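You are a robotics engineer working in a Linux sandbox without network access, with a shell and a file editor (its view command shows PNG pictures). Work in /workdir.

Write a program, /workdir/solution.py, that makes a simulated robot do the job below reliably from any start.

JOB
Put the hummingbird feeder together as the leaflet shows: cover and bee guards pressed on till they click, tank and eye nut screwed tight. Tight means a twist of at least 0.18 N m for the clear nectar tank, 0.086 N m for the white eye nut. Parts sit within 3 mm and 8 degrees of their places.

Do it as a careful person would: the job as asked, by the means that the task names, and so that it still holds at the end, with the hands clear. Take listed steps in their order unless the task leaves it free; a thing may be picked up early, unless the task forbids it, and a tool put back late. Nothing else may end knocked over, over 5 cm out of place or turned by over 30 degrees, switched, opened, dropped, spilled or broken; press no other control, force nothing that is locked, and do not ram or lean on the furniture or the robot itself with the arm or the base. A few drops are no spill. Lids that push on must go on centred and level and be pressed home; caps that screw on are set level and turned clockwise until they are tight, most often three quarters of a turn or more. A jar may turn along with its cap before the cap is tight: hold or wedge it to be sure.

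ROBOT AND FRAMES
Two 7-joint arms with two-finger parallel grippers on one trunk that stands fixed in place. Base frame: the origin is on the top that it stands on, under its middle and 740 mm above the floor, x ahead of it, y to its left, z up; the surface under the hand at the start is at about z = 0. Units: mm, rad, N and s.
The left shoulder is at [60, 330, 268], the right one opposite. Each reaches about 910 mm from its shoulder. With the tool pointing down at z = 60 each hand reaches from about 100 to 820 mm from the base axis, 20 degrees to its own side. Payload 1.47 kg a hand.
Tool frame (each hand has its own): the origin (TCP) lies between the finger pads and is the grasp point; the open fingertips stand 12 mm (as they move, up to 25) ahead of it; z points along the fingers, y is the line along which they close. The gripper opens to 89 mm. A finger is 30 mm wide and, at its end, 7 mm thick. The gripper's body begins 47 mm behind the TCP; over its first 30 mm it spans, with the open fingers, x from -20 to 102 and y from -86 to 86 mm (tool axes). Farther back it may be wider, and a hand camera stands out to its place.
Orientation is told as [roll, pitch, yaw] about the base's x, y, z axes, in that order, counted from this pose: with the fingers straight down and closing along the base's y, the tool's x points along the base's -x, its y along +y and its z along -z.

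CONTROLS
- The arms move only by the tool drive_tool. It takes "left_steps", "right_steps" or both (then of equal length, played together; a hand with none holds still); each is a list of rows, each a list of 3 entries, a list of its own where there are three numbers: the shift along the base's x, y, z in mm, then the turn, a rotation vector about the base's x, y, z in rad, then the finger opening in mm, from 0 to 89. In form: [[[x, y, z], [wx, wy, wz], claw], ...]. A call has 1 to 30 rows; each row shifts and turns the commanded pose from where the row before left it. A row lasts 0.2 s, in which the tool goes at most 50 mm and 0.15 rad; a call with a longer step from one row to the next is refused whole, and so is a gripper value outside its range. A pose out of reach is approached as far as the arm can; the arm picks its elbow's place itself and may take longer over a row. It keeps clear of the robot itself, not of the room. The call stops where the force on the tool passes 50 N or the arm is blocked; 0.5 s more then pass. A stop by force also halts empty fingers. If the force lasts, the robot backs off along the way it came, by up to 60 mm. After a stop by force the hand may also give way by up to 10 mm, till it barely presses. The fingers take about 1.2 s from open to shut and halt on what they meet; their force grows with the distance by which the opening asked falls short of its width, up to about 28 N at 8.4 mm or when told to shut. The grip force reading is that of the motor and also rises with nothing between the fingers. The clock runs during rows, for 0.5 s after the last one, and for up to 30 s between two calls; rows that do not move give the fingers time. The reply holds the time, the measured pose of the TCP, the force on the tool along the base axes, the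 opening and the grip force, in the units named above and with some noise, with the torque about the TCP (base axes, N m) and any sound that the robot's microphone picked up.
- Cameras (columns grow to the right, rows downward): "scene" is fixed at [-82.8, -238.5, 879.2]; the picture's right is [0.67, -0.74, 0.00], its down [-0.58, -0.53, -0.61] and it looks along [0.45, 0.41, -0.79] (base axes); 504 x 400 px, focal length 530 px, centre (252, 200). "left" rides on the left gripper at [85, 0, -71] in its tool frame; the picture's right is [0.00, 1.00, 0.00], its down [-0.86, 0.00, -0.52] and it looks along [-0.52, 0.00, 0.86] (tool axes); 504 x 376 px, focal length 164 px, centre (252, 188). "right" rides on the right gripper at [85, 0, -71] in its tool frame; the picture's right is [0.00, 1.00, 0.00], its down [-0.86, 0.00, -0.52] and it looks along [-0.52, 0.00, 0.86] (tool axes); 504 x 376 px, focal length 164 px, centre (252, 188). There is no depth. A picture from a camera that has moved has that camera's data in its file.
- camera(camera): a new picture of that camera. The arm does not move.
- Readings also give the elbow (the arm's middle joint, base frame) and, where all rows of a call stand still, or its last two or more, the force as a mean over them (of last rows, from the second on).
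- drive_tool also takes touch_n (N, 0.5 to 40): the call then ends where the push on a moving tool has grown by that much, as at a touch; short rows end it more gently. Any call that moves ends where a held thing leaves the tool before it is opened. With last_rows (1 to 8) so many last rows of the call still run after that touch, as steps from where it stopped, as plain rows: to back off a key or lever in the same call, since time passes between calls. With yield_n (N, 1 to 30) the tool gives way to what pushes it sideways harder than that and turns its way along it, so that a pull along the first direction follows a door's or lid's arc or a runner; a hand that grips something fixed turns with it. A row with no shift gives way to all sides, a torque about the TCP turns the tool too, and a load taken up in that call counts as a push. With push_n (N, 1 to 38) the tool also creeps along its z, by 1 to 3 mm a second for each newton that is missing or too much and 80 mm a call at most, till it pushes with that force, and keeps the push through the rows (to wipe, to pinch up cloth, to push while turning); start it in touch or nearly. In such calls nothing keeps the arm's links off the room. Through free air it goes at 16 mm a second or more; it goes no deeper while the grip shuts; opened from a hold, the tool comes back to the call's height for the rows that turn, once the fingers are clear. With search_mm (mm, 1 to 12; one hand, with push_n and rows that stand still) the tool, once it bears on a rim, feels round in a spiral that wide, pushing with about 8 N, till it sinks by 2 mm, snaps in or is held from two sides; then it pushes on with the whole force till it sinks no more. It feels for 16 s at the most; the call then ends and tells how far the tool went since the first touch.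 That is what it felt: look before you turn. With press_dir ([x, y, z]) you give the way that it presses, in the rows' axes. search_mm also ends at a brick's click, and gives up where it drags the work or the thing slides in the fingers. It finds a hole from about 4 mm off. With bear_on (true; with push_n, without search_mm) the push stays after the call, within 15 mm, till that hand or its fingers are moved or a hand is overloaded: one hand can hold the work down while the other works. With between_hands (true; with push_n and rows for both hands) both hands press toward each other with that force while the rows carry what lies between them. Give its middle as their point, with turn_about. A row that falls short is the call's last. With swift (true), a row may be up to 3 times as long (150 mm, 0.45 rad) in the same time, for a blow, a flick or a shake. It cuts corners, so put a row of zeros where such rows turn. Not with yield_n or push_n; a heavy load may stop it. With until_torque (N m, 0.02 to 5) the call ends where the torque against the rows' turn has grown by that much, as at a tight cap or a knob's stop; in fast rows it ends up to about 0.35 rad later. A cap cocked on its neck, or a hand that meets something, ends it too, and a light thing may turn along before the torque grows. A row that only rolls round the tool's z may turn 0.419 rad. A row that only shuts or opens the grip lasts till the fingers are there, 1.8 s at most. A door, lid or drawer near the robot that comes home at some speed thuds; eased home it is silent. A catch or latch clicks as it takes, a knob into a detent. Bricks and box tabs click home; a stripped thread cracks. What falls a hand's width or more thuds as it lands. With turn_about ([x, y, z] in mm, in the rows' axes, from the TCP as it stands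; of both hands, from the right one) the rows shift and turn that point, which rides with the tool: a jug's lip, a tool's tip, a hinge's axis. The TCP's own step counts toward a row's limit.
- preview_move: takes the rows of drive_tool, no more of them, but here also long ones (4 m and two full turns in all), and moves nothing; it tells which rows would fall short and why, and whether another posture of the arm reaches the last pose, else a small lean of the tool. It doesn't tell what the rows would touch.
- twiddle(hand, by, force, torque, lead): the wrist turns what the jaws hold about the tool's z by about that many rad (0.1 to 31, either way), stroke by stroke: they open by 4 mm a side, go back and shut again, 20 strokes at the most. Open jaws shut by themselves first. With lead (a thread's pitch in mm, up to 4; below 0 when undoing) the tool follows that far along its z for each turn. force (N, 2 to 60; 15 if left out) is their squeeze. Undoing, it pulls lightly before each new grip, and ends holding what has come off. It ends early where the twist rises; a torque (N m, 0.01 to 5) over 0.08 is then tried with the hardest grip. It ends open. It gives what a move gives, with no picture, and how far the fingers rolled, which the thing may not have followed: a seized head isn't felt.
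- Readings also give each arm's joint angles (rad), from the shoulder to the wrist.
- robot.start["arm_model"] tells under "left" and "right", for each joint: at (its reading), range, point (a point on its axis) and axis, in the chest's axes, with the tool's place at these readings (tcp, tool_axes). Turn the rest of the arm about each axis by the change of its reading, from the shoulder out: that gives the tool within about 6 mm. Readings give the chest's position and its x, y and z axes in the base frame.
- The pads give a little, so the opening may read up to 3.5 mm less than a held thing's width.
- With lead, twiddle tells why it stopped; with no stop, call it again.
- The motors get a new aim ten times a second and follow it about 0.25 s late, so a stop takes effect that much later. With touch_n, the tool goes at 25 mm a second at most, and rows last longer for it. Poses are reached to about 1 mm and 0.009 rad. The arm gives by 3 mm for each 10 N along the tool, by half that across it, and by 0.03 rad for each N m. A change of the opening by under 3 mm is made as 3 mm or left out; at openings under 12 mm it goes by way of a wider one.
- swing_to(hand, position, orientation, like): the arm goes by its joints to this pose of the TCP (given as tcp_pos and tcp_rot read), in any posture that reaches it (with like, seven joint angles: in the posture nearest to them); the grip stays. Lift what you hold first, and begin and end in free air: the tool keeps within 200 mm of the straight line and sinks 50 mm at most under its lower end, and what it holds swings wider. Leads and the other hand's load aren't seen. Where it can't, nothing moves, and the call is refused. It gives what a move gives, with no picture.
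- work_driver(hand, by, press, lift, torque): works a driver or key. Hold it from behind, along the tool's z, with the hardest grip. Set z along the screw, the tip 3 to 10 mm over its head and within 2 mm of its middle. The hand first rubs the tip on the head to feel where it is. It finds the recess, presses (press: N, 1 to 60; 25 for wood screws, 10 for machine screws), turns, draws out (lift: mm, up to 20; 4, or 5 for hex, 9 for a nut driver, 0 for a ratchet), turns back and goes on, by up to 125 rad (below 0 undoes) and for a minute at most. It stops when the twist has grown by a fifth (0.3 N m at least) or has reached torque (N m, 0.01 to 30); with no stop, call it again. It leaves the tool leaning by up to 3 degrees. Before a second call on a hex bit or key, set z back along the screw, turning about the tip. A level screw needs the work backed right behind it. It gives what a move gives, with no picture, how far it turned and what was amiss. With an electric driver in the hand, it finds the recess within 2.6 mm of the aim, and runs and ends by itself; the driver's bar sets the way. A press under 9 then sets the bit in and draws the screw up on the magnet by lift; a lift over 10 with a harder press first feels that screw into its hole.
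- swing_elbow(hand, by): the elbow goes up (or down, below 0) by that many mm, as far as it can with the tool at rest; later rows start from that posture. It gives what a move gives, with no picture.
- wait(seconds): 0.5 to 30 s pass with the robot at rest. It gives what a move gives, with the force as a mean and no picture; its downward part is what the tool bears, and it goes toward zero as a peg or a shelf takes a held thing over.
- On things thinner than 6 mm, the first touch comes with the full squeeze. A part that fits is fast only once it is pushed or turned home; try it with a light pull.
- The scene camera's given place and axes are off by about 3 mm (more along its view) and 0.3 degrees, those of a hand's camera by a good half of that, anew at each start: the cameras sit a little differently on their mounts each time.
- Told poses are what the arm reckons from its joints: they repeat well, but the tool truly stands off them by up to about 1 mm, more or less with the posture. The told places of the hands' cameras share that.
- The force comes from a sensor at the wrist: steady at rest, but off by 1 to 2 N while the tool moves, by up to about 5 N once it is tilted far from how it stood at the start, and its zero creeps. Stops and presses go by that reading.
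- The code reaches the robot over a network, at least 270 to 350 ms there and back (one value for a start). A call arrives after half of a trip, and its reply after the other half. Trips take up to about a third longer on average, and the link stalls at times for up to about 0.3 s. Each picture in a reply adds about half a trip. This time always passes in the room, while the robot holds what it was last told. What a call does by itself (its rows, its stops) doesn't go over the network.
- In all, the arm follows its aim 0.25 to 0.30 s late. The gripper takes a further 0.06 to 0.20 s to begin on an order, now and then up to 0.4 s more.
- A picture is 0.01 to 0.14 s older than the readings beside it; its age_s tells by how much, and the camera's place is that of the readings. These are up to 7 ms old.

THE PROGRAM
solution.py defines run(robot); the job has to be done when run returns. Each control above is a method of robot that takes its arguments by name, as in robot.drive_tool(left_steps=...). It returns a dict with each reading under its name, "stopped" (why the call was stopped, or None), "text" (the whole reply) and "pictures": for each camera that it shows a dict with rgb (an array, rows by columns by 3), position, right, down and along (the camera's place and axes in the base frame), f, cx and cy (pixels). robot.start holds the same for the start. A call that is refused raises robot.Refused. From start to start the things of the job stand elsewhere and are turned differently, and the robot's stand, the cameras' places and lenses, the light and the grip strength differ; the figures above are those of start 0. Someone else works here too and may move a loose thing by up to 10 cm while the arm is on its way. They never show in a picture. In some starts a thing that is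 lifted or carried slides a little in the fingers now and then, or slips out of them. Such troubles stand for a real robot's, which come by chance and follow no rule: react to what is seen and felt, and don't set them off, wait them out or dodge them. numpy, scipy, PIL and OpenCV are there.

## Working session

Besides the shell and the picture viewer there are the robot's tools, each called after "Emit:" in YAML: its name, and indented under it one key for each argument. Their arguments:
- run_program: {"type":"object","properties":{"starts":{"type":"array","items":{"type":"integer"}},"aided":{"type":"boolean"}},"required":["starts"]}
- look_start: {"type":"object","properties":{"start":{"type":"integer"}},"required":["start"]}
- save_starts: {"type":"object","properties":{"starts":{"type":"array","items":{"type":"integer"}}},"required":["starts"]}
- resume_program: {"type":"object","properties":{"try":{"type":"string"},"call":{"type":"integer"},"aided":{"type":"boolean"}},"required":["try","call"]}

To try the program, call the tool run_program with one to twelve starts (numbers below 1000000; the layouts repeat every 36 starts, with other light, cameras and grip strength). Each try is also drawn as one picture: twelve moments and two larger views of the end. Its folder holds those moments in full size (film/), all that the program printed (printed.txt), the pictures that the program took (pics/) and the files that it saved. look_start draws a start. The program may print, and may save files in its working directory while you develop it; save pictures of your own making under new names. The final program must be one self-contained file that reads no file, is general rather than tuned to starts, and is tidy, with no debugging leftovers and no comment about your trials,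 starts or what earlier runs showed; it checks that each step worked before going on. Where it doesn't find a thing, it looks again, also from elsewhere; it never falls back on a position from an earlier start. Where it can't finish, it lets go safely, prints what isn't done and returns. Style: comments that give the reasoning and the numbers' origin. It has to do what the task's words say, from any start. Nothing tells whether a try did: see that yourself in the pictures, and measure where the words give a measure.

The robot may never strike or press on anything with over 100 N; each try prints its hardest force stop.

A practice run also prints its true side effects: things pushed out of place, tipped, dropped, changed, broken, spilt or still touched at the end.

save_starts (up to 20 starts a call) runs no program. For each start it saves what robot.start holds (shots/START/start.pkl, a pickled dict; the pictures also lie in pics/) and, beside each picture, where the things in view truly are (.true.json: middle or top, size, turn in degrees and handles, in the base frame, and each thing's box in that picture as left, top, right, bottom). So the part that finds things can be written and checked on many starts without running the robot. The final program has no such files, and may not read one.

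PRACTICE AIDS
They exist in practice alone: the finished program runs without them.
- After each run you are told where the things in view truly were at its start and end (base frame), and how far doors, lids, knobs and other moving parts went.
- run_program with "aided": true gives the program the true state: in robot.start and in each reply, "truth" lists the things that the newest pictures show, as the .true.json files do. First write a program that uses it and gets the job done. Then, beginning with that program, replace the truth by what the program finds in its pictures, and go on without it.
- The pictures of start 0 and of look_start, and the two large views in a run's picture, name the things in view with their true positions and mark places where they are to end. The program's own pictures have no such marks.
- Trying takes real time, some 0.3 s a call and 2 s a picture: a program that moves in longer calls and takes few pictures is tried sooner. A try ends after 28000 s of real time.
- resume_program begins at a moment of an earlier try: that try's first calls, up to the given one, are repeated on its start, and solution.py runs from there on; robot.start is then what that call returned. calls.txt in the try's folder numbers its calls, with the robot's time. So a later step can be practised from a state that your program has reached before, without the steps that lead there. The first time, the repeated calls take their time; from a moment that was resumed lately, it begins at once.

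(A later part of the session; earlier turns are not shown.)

View /workdir/v/a.png

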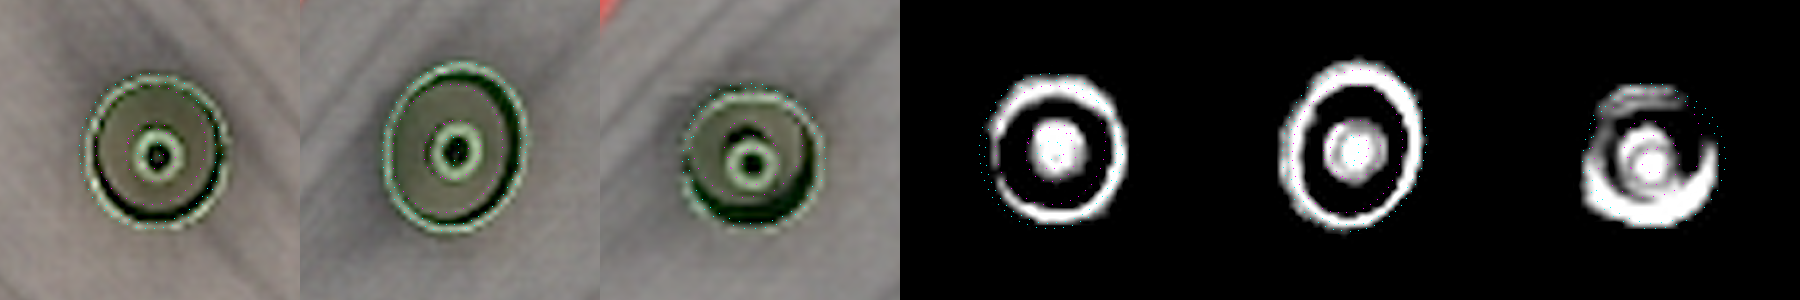

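```bash
cd /workdir && wc -l src/* && cat mk.sh && cat dev/r1.py && cat dev/ed.py && cat dev/all.sh && ls /tmp/sim 2>/dev/null | head -50
```

```text
   194 src/10_geom.py
   192 src/20_parts.py
   212 src/30_robot.py
   364 src/40_vision.py
   252 src/45_scene.py
   102 src/50_rig.py
   408 src/60_plan.py
   156 src/70_move.py
   193 src/75_look.py
   548 src/80_job.py
  2621 total
#!/bin/sh
# ./mk.sh [runs/NNN_startS/state_CALL.pkl]
cd /workdir && (cat src/*.py dev/log.py; if [ -n "$1" ]; then echo "RESUME='/workdir/$1'"; else echo "RESUME=None"; fi; cat dev/r1.py) > solution.py && python3 -m py_compile solution.py
def run(robot):
    if RESUME:
        import types
        start=pickle.load(open(RESUME.rsplit('/',1)[0]+'/record.pkl','rb'))
        robot.start.update({k:v for k,v in start.items() if k not in robot.start})
    b=Builder(robot)
    try:
        if RESUME: load_state(b,RESUME); b.tries-=1
        else: b.prepare()
        b.build()
        note(b,'END',b.next_step() and b.next_step().kind.name,b.doubts); print('END',b.next_step() and b.next_step().kind.name,b.doubts)
    except Exception: traceback.print_exc(file=LOG); LOG.flush(); print(traceback.format_exc()[-600:])
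def sub(p,old,new,cnt=1):
    s=open(p).read(); assert old in s,(p,old); open(p,'w').write(s.replace(old,new,cnt))
def between(p,a,b,new):
    s=open(p).read(); i=s.index(a); j=s.index(b,i) if b else len(s); open(p,'w').write(s[:i]+new+s[j:])
G,PA,RO,V,SC,RI,P,M,L,J=('/workdir/src/'+n+'.py' for n in '10_geom 20_parts 30_robot 40_vision 45_scene 50_rig 60_plan 70_move 75_look 80_job'.split())
#!/bin/sh
# dev/all.sh SEED layouts...   -> /tmp/sim/all_SEED.txt
cd /workdir; s=$1; shift; : > /tmp/sim/all_$s.txt
echo "$@" | tr ' ' '\n' | xargs -P ${PAR:-2} -I{} sh -c "timeout 1500 python3 dev/sim.py {} $s 2>&1 | grep -v ^Trouble | tail -4 | cut -c1-420 >> /tmp/sim/all_$s.txt"
10_0
11_0
12_0
14_0
15_0
17_0
18_0
1_0
20_0
33_0
5_0
6_0
7_0
all_0.txt
```

```bash
cd /workdir && cat src/10_geom* src/20_parts* src/30_robot*
```

```text
import copy
import itertools
import math
import re

import cv2
import numpy as np
from scipy.spatial import ConvexHull
from scipy.spatial.transform import Rotation

# ======================================================================================
# Geometry. A pose is a 4 x 4 matrix; lengths are in mm and angles in rad.
# ======================================================================================

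PI = math.pi
DEG = PI / 180
EX, EY, EZ = np.eye(3)
DOWN = np.diag([-1.0, 1.0, -1.0])       # the tool's axes at roll = pitch = yaw = 0


def norm(v):
    return float(np.linalg.norm(v))


def unit(v):
    v = np.asarray(v, float)
    return v / max(norm(v), 1e-12)


def rot(w):
    """The matrix of the rotation vector w (Rodrigues' formula)."""
    x, y, z = (float(c) for c in w)
    a = math.sqrt(x * x + y * y + z * z)
    if a < 1e-12:
        return np.eye(3)
    k = np.array([[0, -z, y], [z, 0, -x], [-y, x, 0]]) / a
    return np.eye(3) + math.sin(a) * k + (1 - math.cos(a)) * k @ k


def rotvec(R):
    return Rotation.from_matrix(R[:3, :3]).as_rotvec()


def pose(p=(0, 0, 0), R=None):
    T = np.eye(4)
    T[:3, 3] = p
    if R is not None:
        T[:3, :3] = R
    return T


def spin(axis, angle):
    return pose(R=rot(np.asarray(axis, float) * angle))


def inv(T):
    return pose(-T[:3, :3].T @ T[:3, 3], T[:3, :3].T)


def apply(T, points):
    return np.asarray(points, float) @ T[:3, :3].T + T[:3, 3]


def shifted(T, by):
    return pose(T[:3, 3] + by, T[:3, :3])


def turned(T, w, about):
    """T turned by the rotation vector w about a point."""
    R = rot(w)
    return pose(about + R @ (T[:3, 3] - about), R @ T[:3, :3])


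def angle_between(a, b):
    return math.acos(max(-1.0, min(1.0, float(np.dot(unit(a), unit(b))))))


def align(a, b):
    """The shortest rotation vector that takes direction a to direction b."""
    axis = np.cross(a, b)
    if norm(axis) < 1e-9:
        axis = np.cross(a, EY if abs(unit(a)[1]) < 0.9 else EX)
    return unit(axis) * angle_between(a, b)


def wrap(a):
    return (a + PI) % (2 * PI) - PI


def heading(v):
    return math.atan2(v[1], v[0])


def level(a):
    """The level unit vector with heading a."""
    return np.array([math.cos(a), math.sin(a), 0.0])


def upright(X, z):
    """Pose X set level at height z."""
    return pose((X[0, 3], X[1, 3], z), rot(EZ * heading(X[:3, 0])))


def down(yaw):
    return rot(EZ * yaw) @ DOWN


# Every solid is a closed loft: an array (rings, corners, 3), each ring joined to the next.

def lathe(profile, corners):
    """The solid swept about z by a counter-clockwise outline of (radius, z) points."""
    a = np.arange(corners) * 2 * PI / corners
    grow = 1 + (PI / corners) ** 2 / 3      # makes the polygon's mean radius the true one
    return np.array([np.c_[max(r, 0.01) * grow * np.cos(a), max(r, 0.01) * grow * np.sin(a),
                           np.full(corners, z)] for r, z in profile])


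def prism(outline, z0, z1):
    """The solid over a convex counter-clockwise outline of (x, y) points."""
    outline = np.asarray(outline, float)
    core = outline.mean(0) + 1e-3 * (outline - outline.mean(0))
    return np.array([np.c_[ring, np.full(len(ring), z)]
                     for ring, z in ((core, z0), (outline, z0), (outline, z1), (core, z1))])


def rectangle(x0, x1, y0, y1):
    return np.array([(x1, y0), (x1, y1), (x0, y1), (x0, y0)], float)


def box(x0, x1, y0, y1, z0, z1):
    return prism(rectangle(x0, x1, y0, y1), z0, z1)


def square_lathe(profile):
    """As lathe, with a square section; the profile holds (half width, z)."""
    return np.array([np.c_[rectangle(-1, 1, -1, 1) * max(r, 0.01), np.full(4, z)]
                     for r, z in profile])


class Mesh:
    """The four-cornered faces of some solids, and the edges between them."""

    def __init__(self, solids):
        quads, ends, sides = [], [], []
        for s in solids:
            ahead, beside = np.roll(s, -1, 0), np.roll(s, -1, 1)
            index = sum(map(len, quads)) + np.arange(s[..., 0].size).reshape(s.shape[:2])
            quads.append(np.stack([s, beside, np.roll(ahead, -1, 1), ahead], 2).reshape(-1, 4, 3))
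            # Each edge runs counter-clockwise round the first of its two faces.
            ends += [np.stack(e, 2).reshape(-1, 2, 3) for e in ((s, beside), (ahead, s))]
            sides += [np.stack([index, np.roll(index, 1, k)], 2).reshape(-1, 2) for k in (0, 1)]
        self.quads, ends, sides = (np.concatenate(x) for x in (quads, ends, sides))
        q = self.quads
        cross = np.cross(q[:, 2] - q[:, 0], q[:, 3] - q[:, 1])
        self.areas = np.linalg.norm(cross, axis=1) / 2
        self.normals = cross / np.maximum(2 * self.areas, 1e-12)[:, None]
        # The hair-thin rings that close a solid at its axis are no edges.
        width = np.linalg.norm(q[:, 1] - q[:, 0], axis=1) + np.linalg.norm(q[:, 2] - q[:, 3], axis=1)
        self.real = width > 0.3
        keep = self.real[sides].all(1)
        self.ends, self.sides = ends[keep], sides[keep]
        self.sharp = (self.normals[self.sides[:, 0]] * self.normals[self.sides[:, 1]]).sum(1) < 0.5
        self.corners = np.unique(q.reshape(-1, 3).round(2), axis=0)

    def cloud(self, spacing):
        """Points all over the surface, about that far apart."""
        out = []
        for q in self.quads[self.real]:
            nu = 1 + math.ceil(max(norm(q[1] - q[0]), norm(q[2] - q[3])) / spacing)
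            nv = 1 + math.ceil(max(norm(q[3] - q[0]), norm(q[2] - q[1])) / spacing)
            u, v = np.linspace(0, 1, nu)[:, None, None], np.linspace(0, 1, nv)[None, :, None]
            out.append(((q[0] * (1 - u) + q[1] * u) * (1 - v)
                        + (q[3] * (1 - u) + q[2] * u) * v).reshape(-1, 3))
        out = np.concatenate(out)
        return out[np.unique(np.round(out / spacing), axis=0, return_index=True)[1]]

    def depth(self, eye, rays):
        """For each ray from the eye, the multiple of it that meets the mesh first (inf: none)."""
        q = self.quads - eye
        reach = (self.normals * q[:, 0]).sum(1)
        front = (reach < 0) & self.real
        q, reach = q[front], reach[front]
        if not len(q) or not len(rays):
            return np.full(len(rays), np.inf)
        walls = np.cross(q, np.roll(q, -1, 1)).astype(np.float32)
        r32 = rays.astype(np.float32)
        inside = r32 @ walls[:, 0].T <= 0
        for k in (1, 2, 3):
            inside &= r32 @ walls[:, k].T <= 0
        i, j = np.nonzero(inside)
        t = reach[j] / np.minimum((rays[i] * self.normals[front][j]).sum(1), -1e-9)
        out = np.full(len(rays), np.inf)
        np.minimum.at(out, i, t)
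        return out


# ======================================================================================
# The parts. Their dimensions come from fitting these shapes to close-up pictures.
# A part's z axis points up as it sits in the finished feeder.
# ======================================================================================

class Kind:
    """One kind of thing: its shape, how it can lie and where it can be gripped.

    fold: the order of its symmetry about z (0: round). lies: for each way it can lie, the
    direction in it that then points down; the first is the one it is best fitted from. grips:
    (middle, closing axis, width, how far the face reaches beyond its middle, cost), without their
    symmetric twins. creases: whether its inner edges are crisp enough to be measured.
    """

    def __init__(self, name, colour, solids, fold, weight_at, lies, grips=(), count=1,
                 creases=True):
        self.name, self.colour, self.fold, self.count = name, colour, fold, count
        self.solids, self.mesh, self.creases = solids, Mesh(solids), creases
        self.weight_at = np.array(weight_at, float)
        corners = self.mesh.corners
        self.hull = corners[ConvexHull(corners).vertices]
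        self.middle = (corners.min(0) + corners.max(0)) / 2
        if fold != 1:
            self.middle[:2] = 0
        self.radius = float(np.linalg.norm(corners - self.middle, axis=1).max())
        self.cell = self.radius / (12 if self.radius < 40 else 22)      # of its outline templates
        self.fine = self.mesh.cloud(0.7 * self.cell)
        self.cloud = self.mesh.cloud(max(2.0, self.radius / 22))        # for collision checks
        self.lies = [unit(d) for d in lies]
        self.grips, self.falls = grips, {}
        self.box = np.c_[corners.min(0), corners.max(0)].reshape(1, 6)

    def settle(self, d):
        """Set down with direction d lowest, it topples till its weight can sink no further."""
        d, step = unit(d), 0.04
        arms = self.hull - self.weight_at
        ring = np.arange(36) * PI / 18
        while step > 1e-3:
            u = unit(np.cross(d, EY if abs(d[1]) < 0.9 else EX))
            near = d * math.cos(step) + math.sin(step) * (np.outer(np.cos(ring), u)
                                                          + np.outer(np.sin(ring), np.cross(d, u)))
            heights = (arms @ near.T).max(0)
            if heights.min() < (arms @ d).max() - 1e-3:
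                d = near[heights.argmin()]
            else:
                step /= 2
        return d

    def falls_to(self, d):
        """The index of the way of lying that it topples into from there (None: another)."""
        key = tuple(np.round(d, 2))
        if key not in self.falls:
            lie, off = self.lie_of(self.lying(self.settle(d), 0, (0, 0)))
            self.falls[key] = lie if off < 10 * DEG else None
        return self.falls[key]

    def lying(self, d, yaw, xy):
        """Its pose on the table with direction d pointing down and its middle over xy."""
        R = rot(EZ * yaw) @ rot(align(d, -EZ))
        return pose(np.r_[np.asarray(xy)[:2] - (R @ self.middle)[:2], (self.hull @ d).max()], R)

    def spins(self, steps):
        """The turns about its own z that leave it looking the same."""
        n = self.fold or steps
        return [spin(EZ, 2 * PI * k / n) for k in range(n)]

    def turn_between(self, X, Y):
        """The angle by which two of its poses differ to the eye."""
        if self.fold == 0:
            return angle_between(X[:3, 2], Y[:3, 2])
        return min(norm(rotvec(inv(X) @ Y @ S)) for S in self.spins(1))

    def lie_of(self, X):
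        """The index of the way of lying nearest to pose X, and the angle to it."""
        d = -X[2, :3]
        if self.fold == 0:
            errors = [abs(angle_between(d, EZ) - angle_between(e, EZ)) for e in self.lies]
        else:
            errors = [min(angle_between(d, S[:3, :3] @ e) for S in self.spins(1))
                      for e in self.lies]
        return int(np.argmin(errors)), min(errors)


def fourfold(*solids):
    return [apply(spin(EZ, k * PI / 2), s) for k in range(4) for s in solids]


def holed(outer, inner, z0, z1):
    return np.array([np.c_[ring, np.full(len(ring), z)]
                     for ring, z in ((inner, z0), (outer, z0), (outer, z1), (inner, z1))])


def petal():
    a = np.arange(12) * PI / 6
    return prism(np.c_[11.8 + 5.4 * np.cos(a), 6.1 * np.sin(a)], 7.8, 10.4)


def holder_block():
    ring = np.array([level(PI / 4 + k * PI / 8)[:2] for k in range(16)])
    return holed(34 * ring / np.abs(ring).max(1)[:, None], 17 * ring, 0, 22)


DECK, COLLAR_TOP, TUBE_TOP = 12.0, 30.0, 31.0       # heights on the cover
TUBE_AT, SOCKET_AT = 46.0, 75.0                     # radii on the cover
COVER_SEAT = 16.0                                   # the cover's height once it has clicked
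TANK_TOP, STEM_TOP = 122.0, 170.0                   # heights on the tank, from its mouth
UPRIGHT, UPTURNED, ON_SIDE = (0, 0, -1), (0, 0, 1), (1, 0, 0)

BASIN = Kind("basin", "red",
             [lathe([(0, 0), (59, 0), (61.4, 24), (59.2, 24), (56.8, 2.5), (0, 2.5)], 48)],
             0, (0, 0, 7), [UPRIGHT], [((0, 60, 20), EY, 4.0, 0, 0)])
COVER = Kind("cover", "red",
             [lathe([(0, 0), (65.6, 0), (65.6, DECK), (21, DECK), (21, COLLAR_TOP),
                     (17.1, COLLAR_TOP), (17.1, DECK), (0, DECK)], 48)]
             + fourfold(holed(rectangle(62, 83, -8, 8),
                              rectangle(SOCKET_AT - 3.6, SOCKET_AT + 3.6, -3.6, 3.6), 0, DECK + 0.1),
                        lathe([(0, 9), (4.2, 9), (4.2, 28.5), (1.7, TUBE_TOP), (0, TUBE_TOP)], 12)
                        + TUBE_AT * EX),
             4, (0, 0, 11), [UPRIGHT], [((0, 0, 24), level(k * PI / 8), 42.0, 0, 0) for k in range(4)])
# The cover clicked onto the basin, in the cover's frame.
BOWL = Kind("covered basin", "red", COVER.solids + [BASIN.solids[0] - COVER_SEAT * EZ],
            4, (0, 0, 0), [UPRIGHT], COVER.grips)
PERCH = Kind("perch", "green",
             [box(-6.3, 6.3, -6.3, 6.3, 0, 13.6),
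              square_lathe([(0, -11.6), (2.4, -11.6), (3.2, -10.8), (3.2, 1), (0, 1)]),
              box(5, 33, -2.45, 2.45, 0.3, 4.2),
              apply(pose((33, 0, 2.4), rot(EX * PI / 2)),
                    lathe([(0, -20), (2.6, -20), (2.6, 20), (0, 20)], 12))],
             1, (8.4, 0, 4),
             [(0.355, 0, -0.935), (0.3, 0, 0.954), (-0.35, 0.937, 0), (-0.35, -0.937, 0),
              (-0.32, 0.885, -0.34), (-0.32, -0.885, -0.34)],
             [((0, 0, 7.5), EY, 13.0, 3, 0), ((0, 0, 10), EX, 13.0, 2, 0.6),
              ((33, 14, 2.4), EX, 5.2, 0, 1.0), ((33, -14, 2.4), EX, 5.2, 0, 1.0)],
             count=4, creases=False)
# Five petals: one pad bears on a petal's tip, the other on the two petals opposite.
FLOWER = Kind("flower", "white",
              [lathe([(4.7, 0), (8.1, 0), (8.1, 11.2), (4.7, 11.2)], 20)]
              + [apply(spin(EZ, k * 2 * PI / 5), petal()) for k in range(5)],
              5, (0, 0, 7.0), [UPRIGHT, UPTURNED],
              [((1, 0, 9), EX, 32.4, 0, 0), ((0, 0, 2), EX, 16.2, 1, 0.5)], count=4)
GUARD = Kind("bee guard", "yellow",
             [lathe([(0, 0), (7.9, 0), (7.9, 10.7), (6.3, 10.8), (5.3, 13.5), (1.5, 15.6),
                     (0, 15.6)], 20)],
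             0, (0, 0, 6), [UPRIGHT, ON_SIDE], [((0, 0, 7), EY, 16.0, 1, 0)], count=4, creases=False)
TANK = Kind("tank", "white",
            [lathe([(0, 0), (15.8, 0), (15.8, 21.6), (26.8, 35.5), (26.8, 110), (25.2, 116),
                    (20.8, 120.4), (14.8, TANK_TOP), (4, TANK_TOP), (4, STEM_TOP - 1.5),
                    (2.5, STEM_TOP), (0, STEM_TOP)], 32)],
            0, (0, 0, 70), [UPRIGHT, ON_SIDE],
            [((0, 0, z), EY, 54.0, 0, abs(z - 70) / 100) for z in (70, 90, 108)], creases=False)
HAT = Kind("rain hat", "red",
           [lathe([(4.1, 14), (12, 14), (59, 0), (61.8, 0), (61.8, 2), (12, 17.1), (12, 30),
                   (4.1, 30)], 48)],
           0, (0, 0, 10), [UPRIGHT], [((0, 0, 27), EY, 24.0, 0, 0)])
MOAT = Kind("ant moat", "green",
            [lathe([(4.25, 0), (20, 0), (23, 20), (21.2, 20), (18.5, 2.5), (8, 2.5), (8, 22),
                    (4.25, 22)], 32)],
            0, (0, 0, 8), [UPRIGHT, UPTURNED, (0.99, 0, -0.15)], [((0, 0, 18), EY, 46.0, 0, 0)])
NUT = Kind("eye nut", "white",
           [lathe([(3.9, 0), (11, 0), (11, 13.3), (9, 15.9), (0, 15.9), (0, 10), (3.9, 10)], 24),
            apply(pose((0, 0, 28), rot(EX * PI / 2)),
                  lathe([(8.5, -3.8), (12.8, -3.8), (14.4, -1.5), (14.4, 1.5), (12.8, 3.8),
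                         (8.5, 3.8), (6.9, 1.5), (6.9, -1.5)], 24))],
           2, (0, 0, 17), [UPRIGHT, (0, 0.974, 0.225), (0.993, 0, -0.12)],
           [((0, 0, 36), EY, 7.6, 0, 0), ((0, 0, 28), EX, 29.0, 0.5, 0.3), ((0, 0, 7), EX, 22.0, 2, 0)])
PARTS = [BASIN, COVER, PERCH, FLOWER, GUARD, TANK, HAT, MOAT, NUT]

# The wooden holders and the leaflet are only in the way.
BLOCK = Kind("wooden block", "wood", [holder_block()], 4, (0, 0, 10), [UPRIGHT])
BAR = Kind("wooden bar", "wood", [box(-135, 135, -20, 20, 0, 18)], 2, (0, 0, 9), [UPRIGHT])
KINDS = PARTS + [BLOCK, BAR]
# An A3 sheet leaning back by 30 degrees; x points from its foot to its back.
LEAFLET_FACE = pose((0, 0, 4), rot(EY * 30 * DEG))
LEAFLET = Kind("leaflet", "paper", [apply(LEAFLET_FACE, box(0, 3, -210, 210, 0, 298))],
               1, (75, 0, 130), [], creases=False)


class Thing:
    """One thing on the table. seat: its pose on the cover, once it has been fitted."""

    def __init__(self, kind, X):
        self.kind, self.X, self.seat = kind, X, None
        self.rating, self.range = 0.0, np.inf

    @property
    def middle(self):
        return apply(self.X, self.kind.middle)

    def distance(self, point):
        return float(np.linalg.norm(self.kind.cloud - apply(inv(self.X), point), axis=1).min())


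# ======================================================================================
# The shapes of the hand and the arm
# ======================================================================================

HANDS = ("left", "right")


def other(hand):
    return HANDS[1 - HANDS.index(hand)]


def tip_z(opening):
    """How far the fingertips stand ahead of the TCP: each swings on a 55 mm parallel link."""
    return 12 + math.sqrt(55 ** 2 - (35.5 - (89 - opening) / 2) ** 2) - 42


# Boxes (x0, x1, y0, y1, z0, z1) measured with the other hand's camera. In the tool frame: the
# palm, the body, the wrist, the cable box, the camera and its stalk.
HAND_BOXES = np.array([(-27, 31, -51, 51, -80, -47), (-37, 37, -51, 51, -150, -80),
                       (-42, 42, -42, 42, -290, -150), (-60, -30, -18, 18, -122, -78),
                       (72, 108, -15, 15, -98, -62), (30, 80, -8, 8, -128, -82)], float)
# From a pad's face and tip: the tip, the pad and the two parts of the linkage.
FINGER_BOXES = np.array([(-15, 15, 0, 7, -10, 0), (-15, 15, 0, 13, -44, -10),
                         (-15, 15, 0, 28, -56, -40), (-9, 9, 0, 51, -100, -52)], float)


def finger_boxes(opening, shut_to=None):
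    """The boxes of both fingers; with shut_to, all that they sweep while they shut that far."""
    inner = opening if shut_to is None else shut_to
    tips = [tip_z(o) for o in np.linspace(inner, opening, 4)]
    one = FINGER_BOXES + (0, 0, inner / 2, opening / 2, min(tips), max(tips))
    return np.r_[one, one[:, [0, 1, 3, 2, 4, 5]] * (1, 1, -1, -1, 1, 1)]


def hand_boxes(opening, shut_to=None):
    return np.r_[finger_boxes(opening, shut_to), HAND_BOXES]


def box_corners(boxes):
    return np.concatenate([boxes[:, c] for c in itertools.product((0, 1), (2, 3), (4, 5))])


def box_distances(boxes, points):
    """The distance of each point (columns) from each box (rows); below 0 inside it."""
    p, b = points.T.astype(np.float32), boxes.astype(np.float32)[..., None]
    x, y, z = (np.maximum(b[:, 2 * k] - p[k], p[k] - b[:, 2 * k + 1]) for k in range(3))
    inside = np.minimum(np.maximum(np.maximum(x, y), z), 0)
    return np.sqrt(np.maximum(x, 0) ** 2 + np.maximum(y, 0) ** 2 + np.maximum(z, 0) ** 2) + inside


def segment_distances(a, b, points):
    t = np.clip((points - a) @ (b - a) / max(float((b - a) @ (b - a)), 1e-9), 0, 1)
    return np.linalg.norm(points - a - t[:, None] * (b - a), axis=1)


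def about_y(a):
    c, s, o = np.cos(a), np.sin(a), np.zeros_like(a)
    return np.stack([c, o, s, o, o + 1, o, -s, o, c], -1).reshape(np.shape(a) + (3, 3))


def about_z(a):
    c, s, o = np.cos(a), np.sin(a), np.zeros_like(a)
    return np.stack([c, -s, o, s, c, o, o, o, o + 1], -1).reshape(np.shape(a) + (3, 3))


def mirrored(*balls):
    return np.array([(x, side * y, z, r) for x, y, z, r in balls for side in (1, -1)[:1 + (y > 0)]], float)


def placed(T, balls):
    return np.c_[apply(T, balls[:, :3]), balls[:, 3]]


# The links as balls (x, y, z, radius) in their own frames: foot, shoulder, upper arm, forearm,
# wrist and hand. They are fitted to where preview_move says that the robot would meet itself,
# which they foretell within 8 mm.
LINKS = [mirrored((0, 0, 0, 72), (13, 0, 68, 65), (7, 0, 140, 59), (-70, 0, 35, 40)),
         mirrored((0, 0, -74, 64), (21, 0, 0, 47), (-7, 83, 3, 53)),
         mirrored((-30, 52, 86, 68), (-11, 0, 161, 72), (20, 0, 230, 58), (52, 30, 293, 60)),
         mirrored((-60, 0, 50, 58), (-77, 0, 110, 50), (-77, 0, 170, 45), (-78, 15, 215, 38),
                  (-83, 38, 258, 38), (-78, 25, 300, 36), (-78, 40, 341, 39)),
         mirrored((15, 19, 5, 52), (-40, 40, 0, 40)),
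         mirrored((0, 44, -3, 23), (0, 72, -64, 16), (0, 0, -116, 51), (92, 0, -83, 21),
                  (-27, 0, -90, 36), (0, 0, -172, 45), (0, 0, -228, 38))]
LINK_OF = np.repeat(np.arange(len(LINKS)), [len(balls) for balls in LINKS])
# Which of them can meet: the foot, the shoulder and the upper arm, any link past their next.
CAN_MEET = (LINK_OF <= 2) & (LINK_OF[:, None] >= LINK_OF + 2)
# The stand of the overhead camera between the arms.
MAST = np.r_[[(3, 0, 27, 44), (-18, 0, 45, 41), (-7, 0, 87, 30)],
             np.linspace((-13, 0, 125, 21), (-84, 0, 450, 24), 12),
             np.linspace((-88, 0, 480, 31), (-110, 0, 750, 35), 7)]
CAMERA = np.array([85.0, 0, -71])       # in the tool's frame


def ball_gaps(a, b):
    return np.linalg.norm(a[:, None, :3] - b[:, :3], axis=2) - a[:, None, 3] - b[:, 3]


class Arm:
    """The kinematics of one arm. With all joints at 0 it points straight up; joints 1, 3, 5
    and 7 then turn about z and the others about y. The links are those of arm_model."""

    UPPER = np.array([52.5, 0, 293.0])      # shoulder to elbow
    FORE = np.array([-77.5, 0, 342.5])      # elbow to wrist
    HAND = np.array([-76.0, 0, 246.8])      # wrist to TCP

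    def __init__(self, start, hand):
        model = start["arm_model"][hand]
        self.shoulder = np.array(start["chest position"]) + model["point"][0]
        self.limits = np.array(model["range"])
        mirror = np.sign(model["axis"][0][2])       # the left arm's joints count the other way
        self.signs = np.array([mirror, 1, mirror, 1, mirror, 1, mirror])
        self.side = np.sign(self.shoulder[1])

    def frames(self, q):
        """The poses of the LINKS at the joint readings q."""
        q = np.asarray(q, float) * self.signs
        R1 = about_z(q[0])
        R3 = R1 @ about_y(q[1]) @ about_z(q[2])
        R4 = R3 @ about_y(q[3])
        R6 = R4 @ about_z(q[4]) @ about_y(q[5])
        elbow = self.shoulder + R3 @ self.UPPER
        wrist = elbow + R4 @ self.FORE
        return [pose(self.shoulder * (1, 1, 0)), pose(self.shoulder, R1), pose(self.shoulder, R3),
                pose(elbow, R4), pose(wrist, R6), pose(wrist + R6 @ self.HAND, R6 @ about_z(q[6] + PI))]

    def balls(self, q):
        return np.concatenate([placed(T, balls) for T, balls in zip(self.frames(q), LINKS)])

    def postures(self, T):
        """All postures that reach T, the last joint taken in steps of 3 degrees.

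        That joint fixes the wrist's place, its distance fixes the elbow's bend, and the forearm
        must be square to the sixth axis. Gives joint readings, elbows and wrists."""
        q7 = np.tile(np.arange(-PI, PI, 3 * DEG), 2)
        branch = np.repeat([1.0, -1.0], len(q7) // 2)
        R6 = T[:3, :3] @ about_z(-q7 - PI)
        wrist = T[:3, 3] - R6 @ self.HAND
        d = wrist - self.shoulder
        span = np.linalg.norm(d, axis=1)
        d /= span[:, None]
        a, b = norm(self.UPPER), norm(self.FORE)
        bend = (span ** 2 - a * a - b * b) / (2 * a * b)
        q4 = (math.atan2(*self.UPPER[::2]) - math.atan2(*self.FORE[::2])
              + np.arccos(np.clip(bend, -1, 1)))
        in_plane = self.UPPER + about_y(q4) @ self.FORE
        lean = np.arctan2(in_plane[:, 0], in_plane[:, 2])
        y6 = R6[:, :, 1]
        along = (d * y6).sum(1)
        e1 = y6 - along[:, None] * d
        size = np.maximum(np.linalg.norm(e1, axis=1), 1e-9)
        e1 /= size[:, None]
        k = -along / size / np.tan(q4 - lean)
        ok = (np.abs(bend) < 1) & (np.abs(k) < 1)
        u = k[:, None] * e1 + (branch * np.sqrt(np.maximum(1 - k * k, 0)))[:, None] * np.cross(d, e1)
        y3, z3 = np.cross(d, u), np.cos(lean)[:, None] * d - np.sin(lean)[:, None] * u
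        y3, z3, R6, q4, q7, wrist = (x[ok] for x in (y3, z3, R6, q4, q7, wrist))
        R3 = np.stack([np.cross(y3, z3), y3, z3], 2)
        rest = np.swapaxes(R3 @ about_y(q4), 1, 2) @ R6
        q = np.stack([np.arctan2(z3[:, 1], z3[:, 0]), np.arccos(np.clip(z3[:, 2], -1, 1)),
                      np.arctan2(R3[:, 2, 1], -R3[:, 2, 0]), q4,
                      np.arctan2(-rest[:, 0, 1], rest[:, 1, 1]),
                      np.arctan2(-rest[:, 2, 0], rest[:, 2, 2]), q7], 1)
        twin = q * (1, -1, 1, 1, 1, 1, 1) + (PI, 0, PI, 0, 0, 0, 0)      # the shoulder's other way
        q = np.r_[q, twin]
        q[:, [0, 2]] = wrap(q[:, [0, 2]])
        q *= self.signs
        ok = ((q > self.limits[:, 0] + 0.01) & (q < self.limits[:, 1] - 0.01))[:, :6].all(1)
        elbow = self.shoulder + R3 @ self.UPPER
        return q[ok], np.r_[elbow, elbow][ok], np.r_[wrist, wrist][ok]

    def swivel(self, elbow, wrist):
        """How far the elbow is swung out of the upright plane through shoulder and wrist."""
        d, v = wrist - self.shoulder, elbow - self.shoulder
        side = np.cross(d, EZ)
        up = np.cross(side, d) / np.linalg.norm(d, axis=-1, keepdims=True)
        return np.abs(np.arctan2((v * side).sum(-1), (v * up).sum(-1)))

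    def is_up(self, q, within):
        """Whether it is in one of the postures that posture() gives, but for so much swivel."""
        elbow, wrist = (T[:3, 3] for T in self.frames(q)[3:5])
        return self.swivel(elbow, wrist) < within and max(abs(q[2]), abs(q[4])) < 1.9

    def posture(self, T):
        """The elbow-up posture that reaches T with room left in all joints, or None.

        The arm moves its joints as little as it can, so it stays in this family of postures,
        in which its links are well above the hand."""
        q, elbow, wrist = self.postures(T)
        swivel = self.swivel(elbow, wrist)
        ok = ((swivel < 15 * DEG) & (np.abs(q[:, 2]) < PI / 2) & (q[:, 3] > 0.75) & (q[:, 3] < 3.06)
              & (np.abs(q[:, 4]) < 1.5))
        if not ok.any():
            return None
        q = q[ok][np.hypot(swivel[ok], 0.25 * q[ok, 4]).argmin()]
        return q if abs(q[6]) < 2.9 else None

    def polar(self, T, q=None):
        """T as seen from the shoulder: azimuth, radius, height, roll (0: the camera outward) and
        lean (2). The roll is wound as the last joint is in posture q."""
        p = T[:3, 3] - self.shoulder
        R = rot(-EZ * heading(p)) @ T[:3, :3]
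        lean = align(-EZ, R[:, 2])
        wound = 0.0 if q is None else -self.signs[6] * q[6]
        roll = wound + wrap(heading(rot(-lean) @ R[:, 0]) - wound)
        return np.array([heading(p), norm(p[:2]), T[2, 3], roll, lean[0], lean[1]])

    def pose_at(self, azimuth, radius, z, roll=0.0, lean_x=0.0, lean_y=0.0):
        return pose(self.shoulder * (1, 1, 0) + radius * level(azimuth) + z * EZ,
                    rot(EZ * azimuth) @ rot((lean_x, lean_y, 0)) @ down(roll + PI))
```

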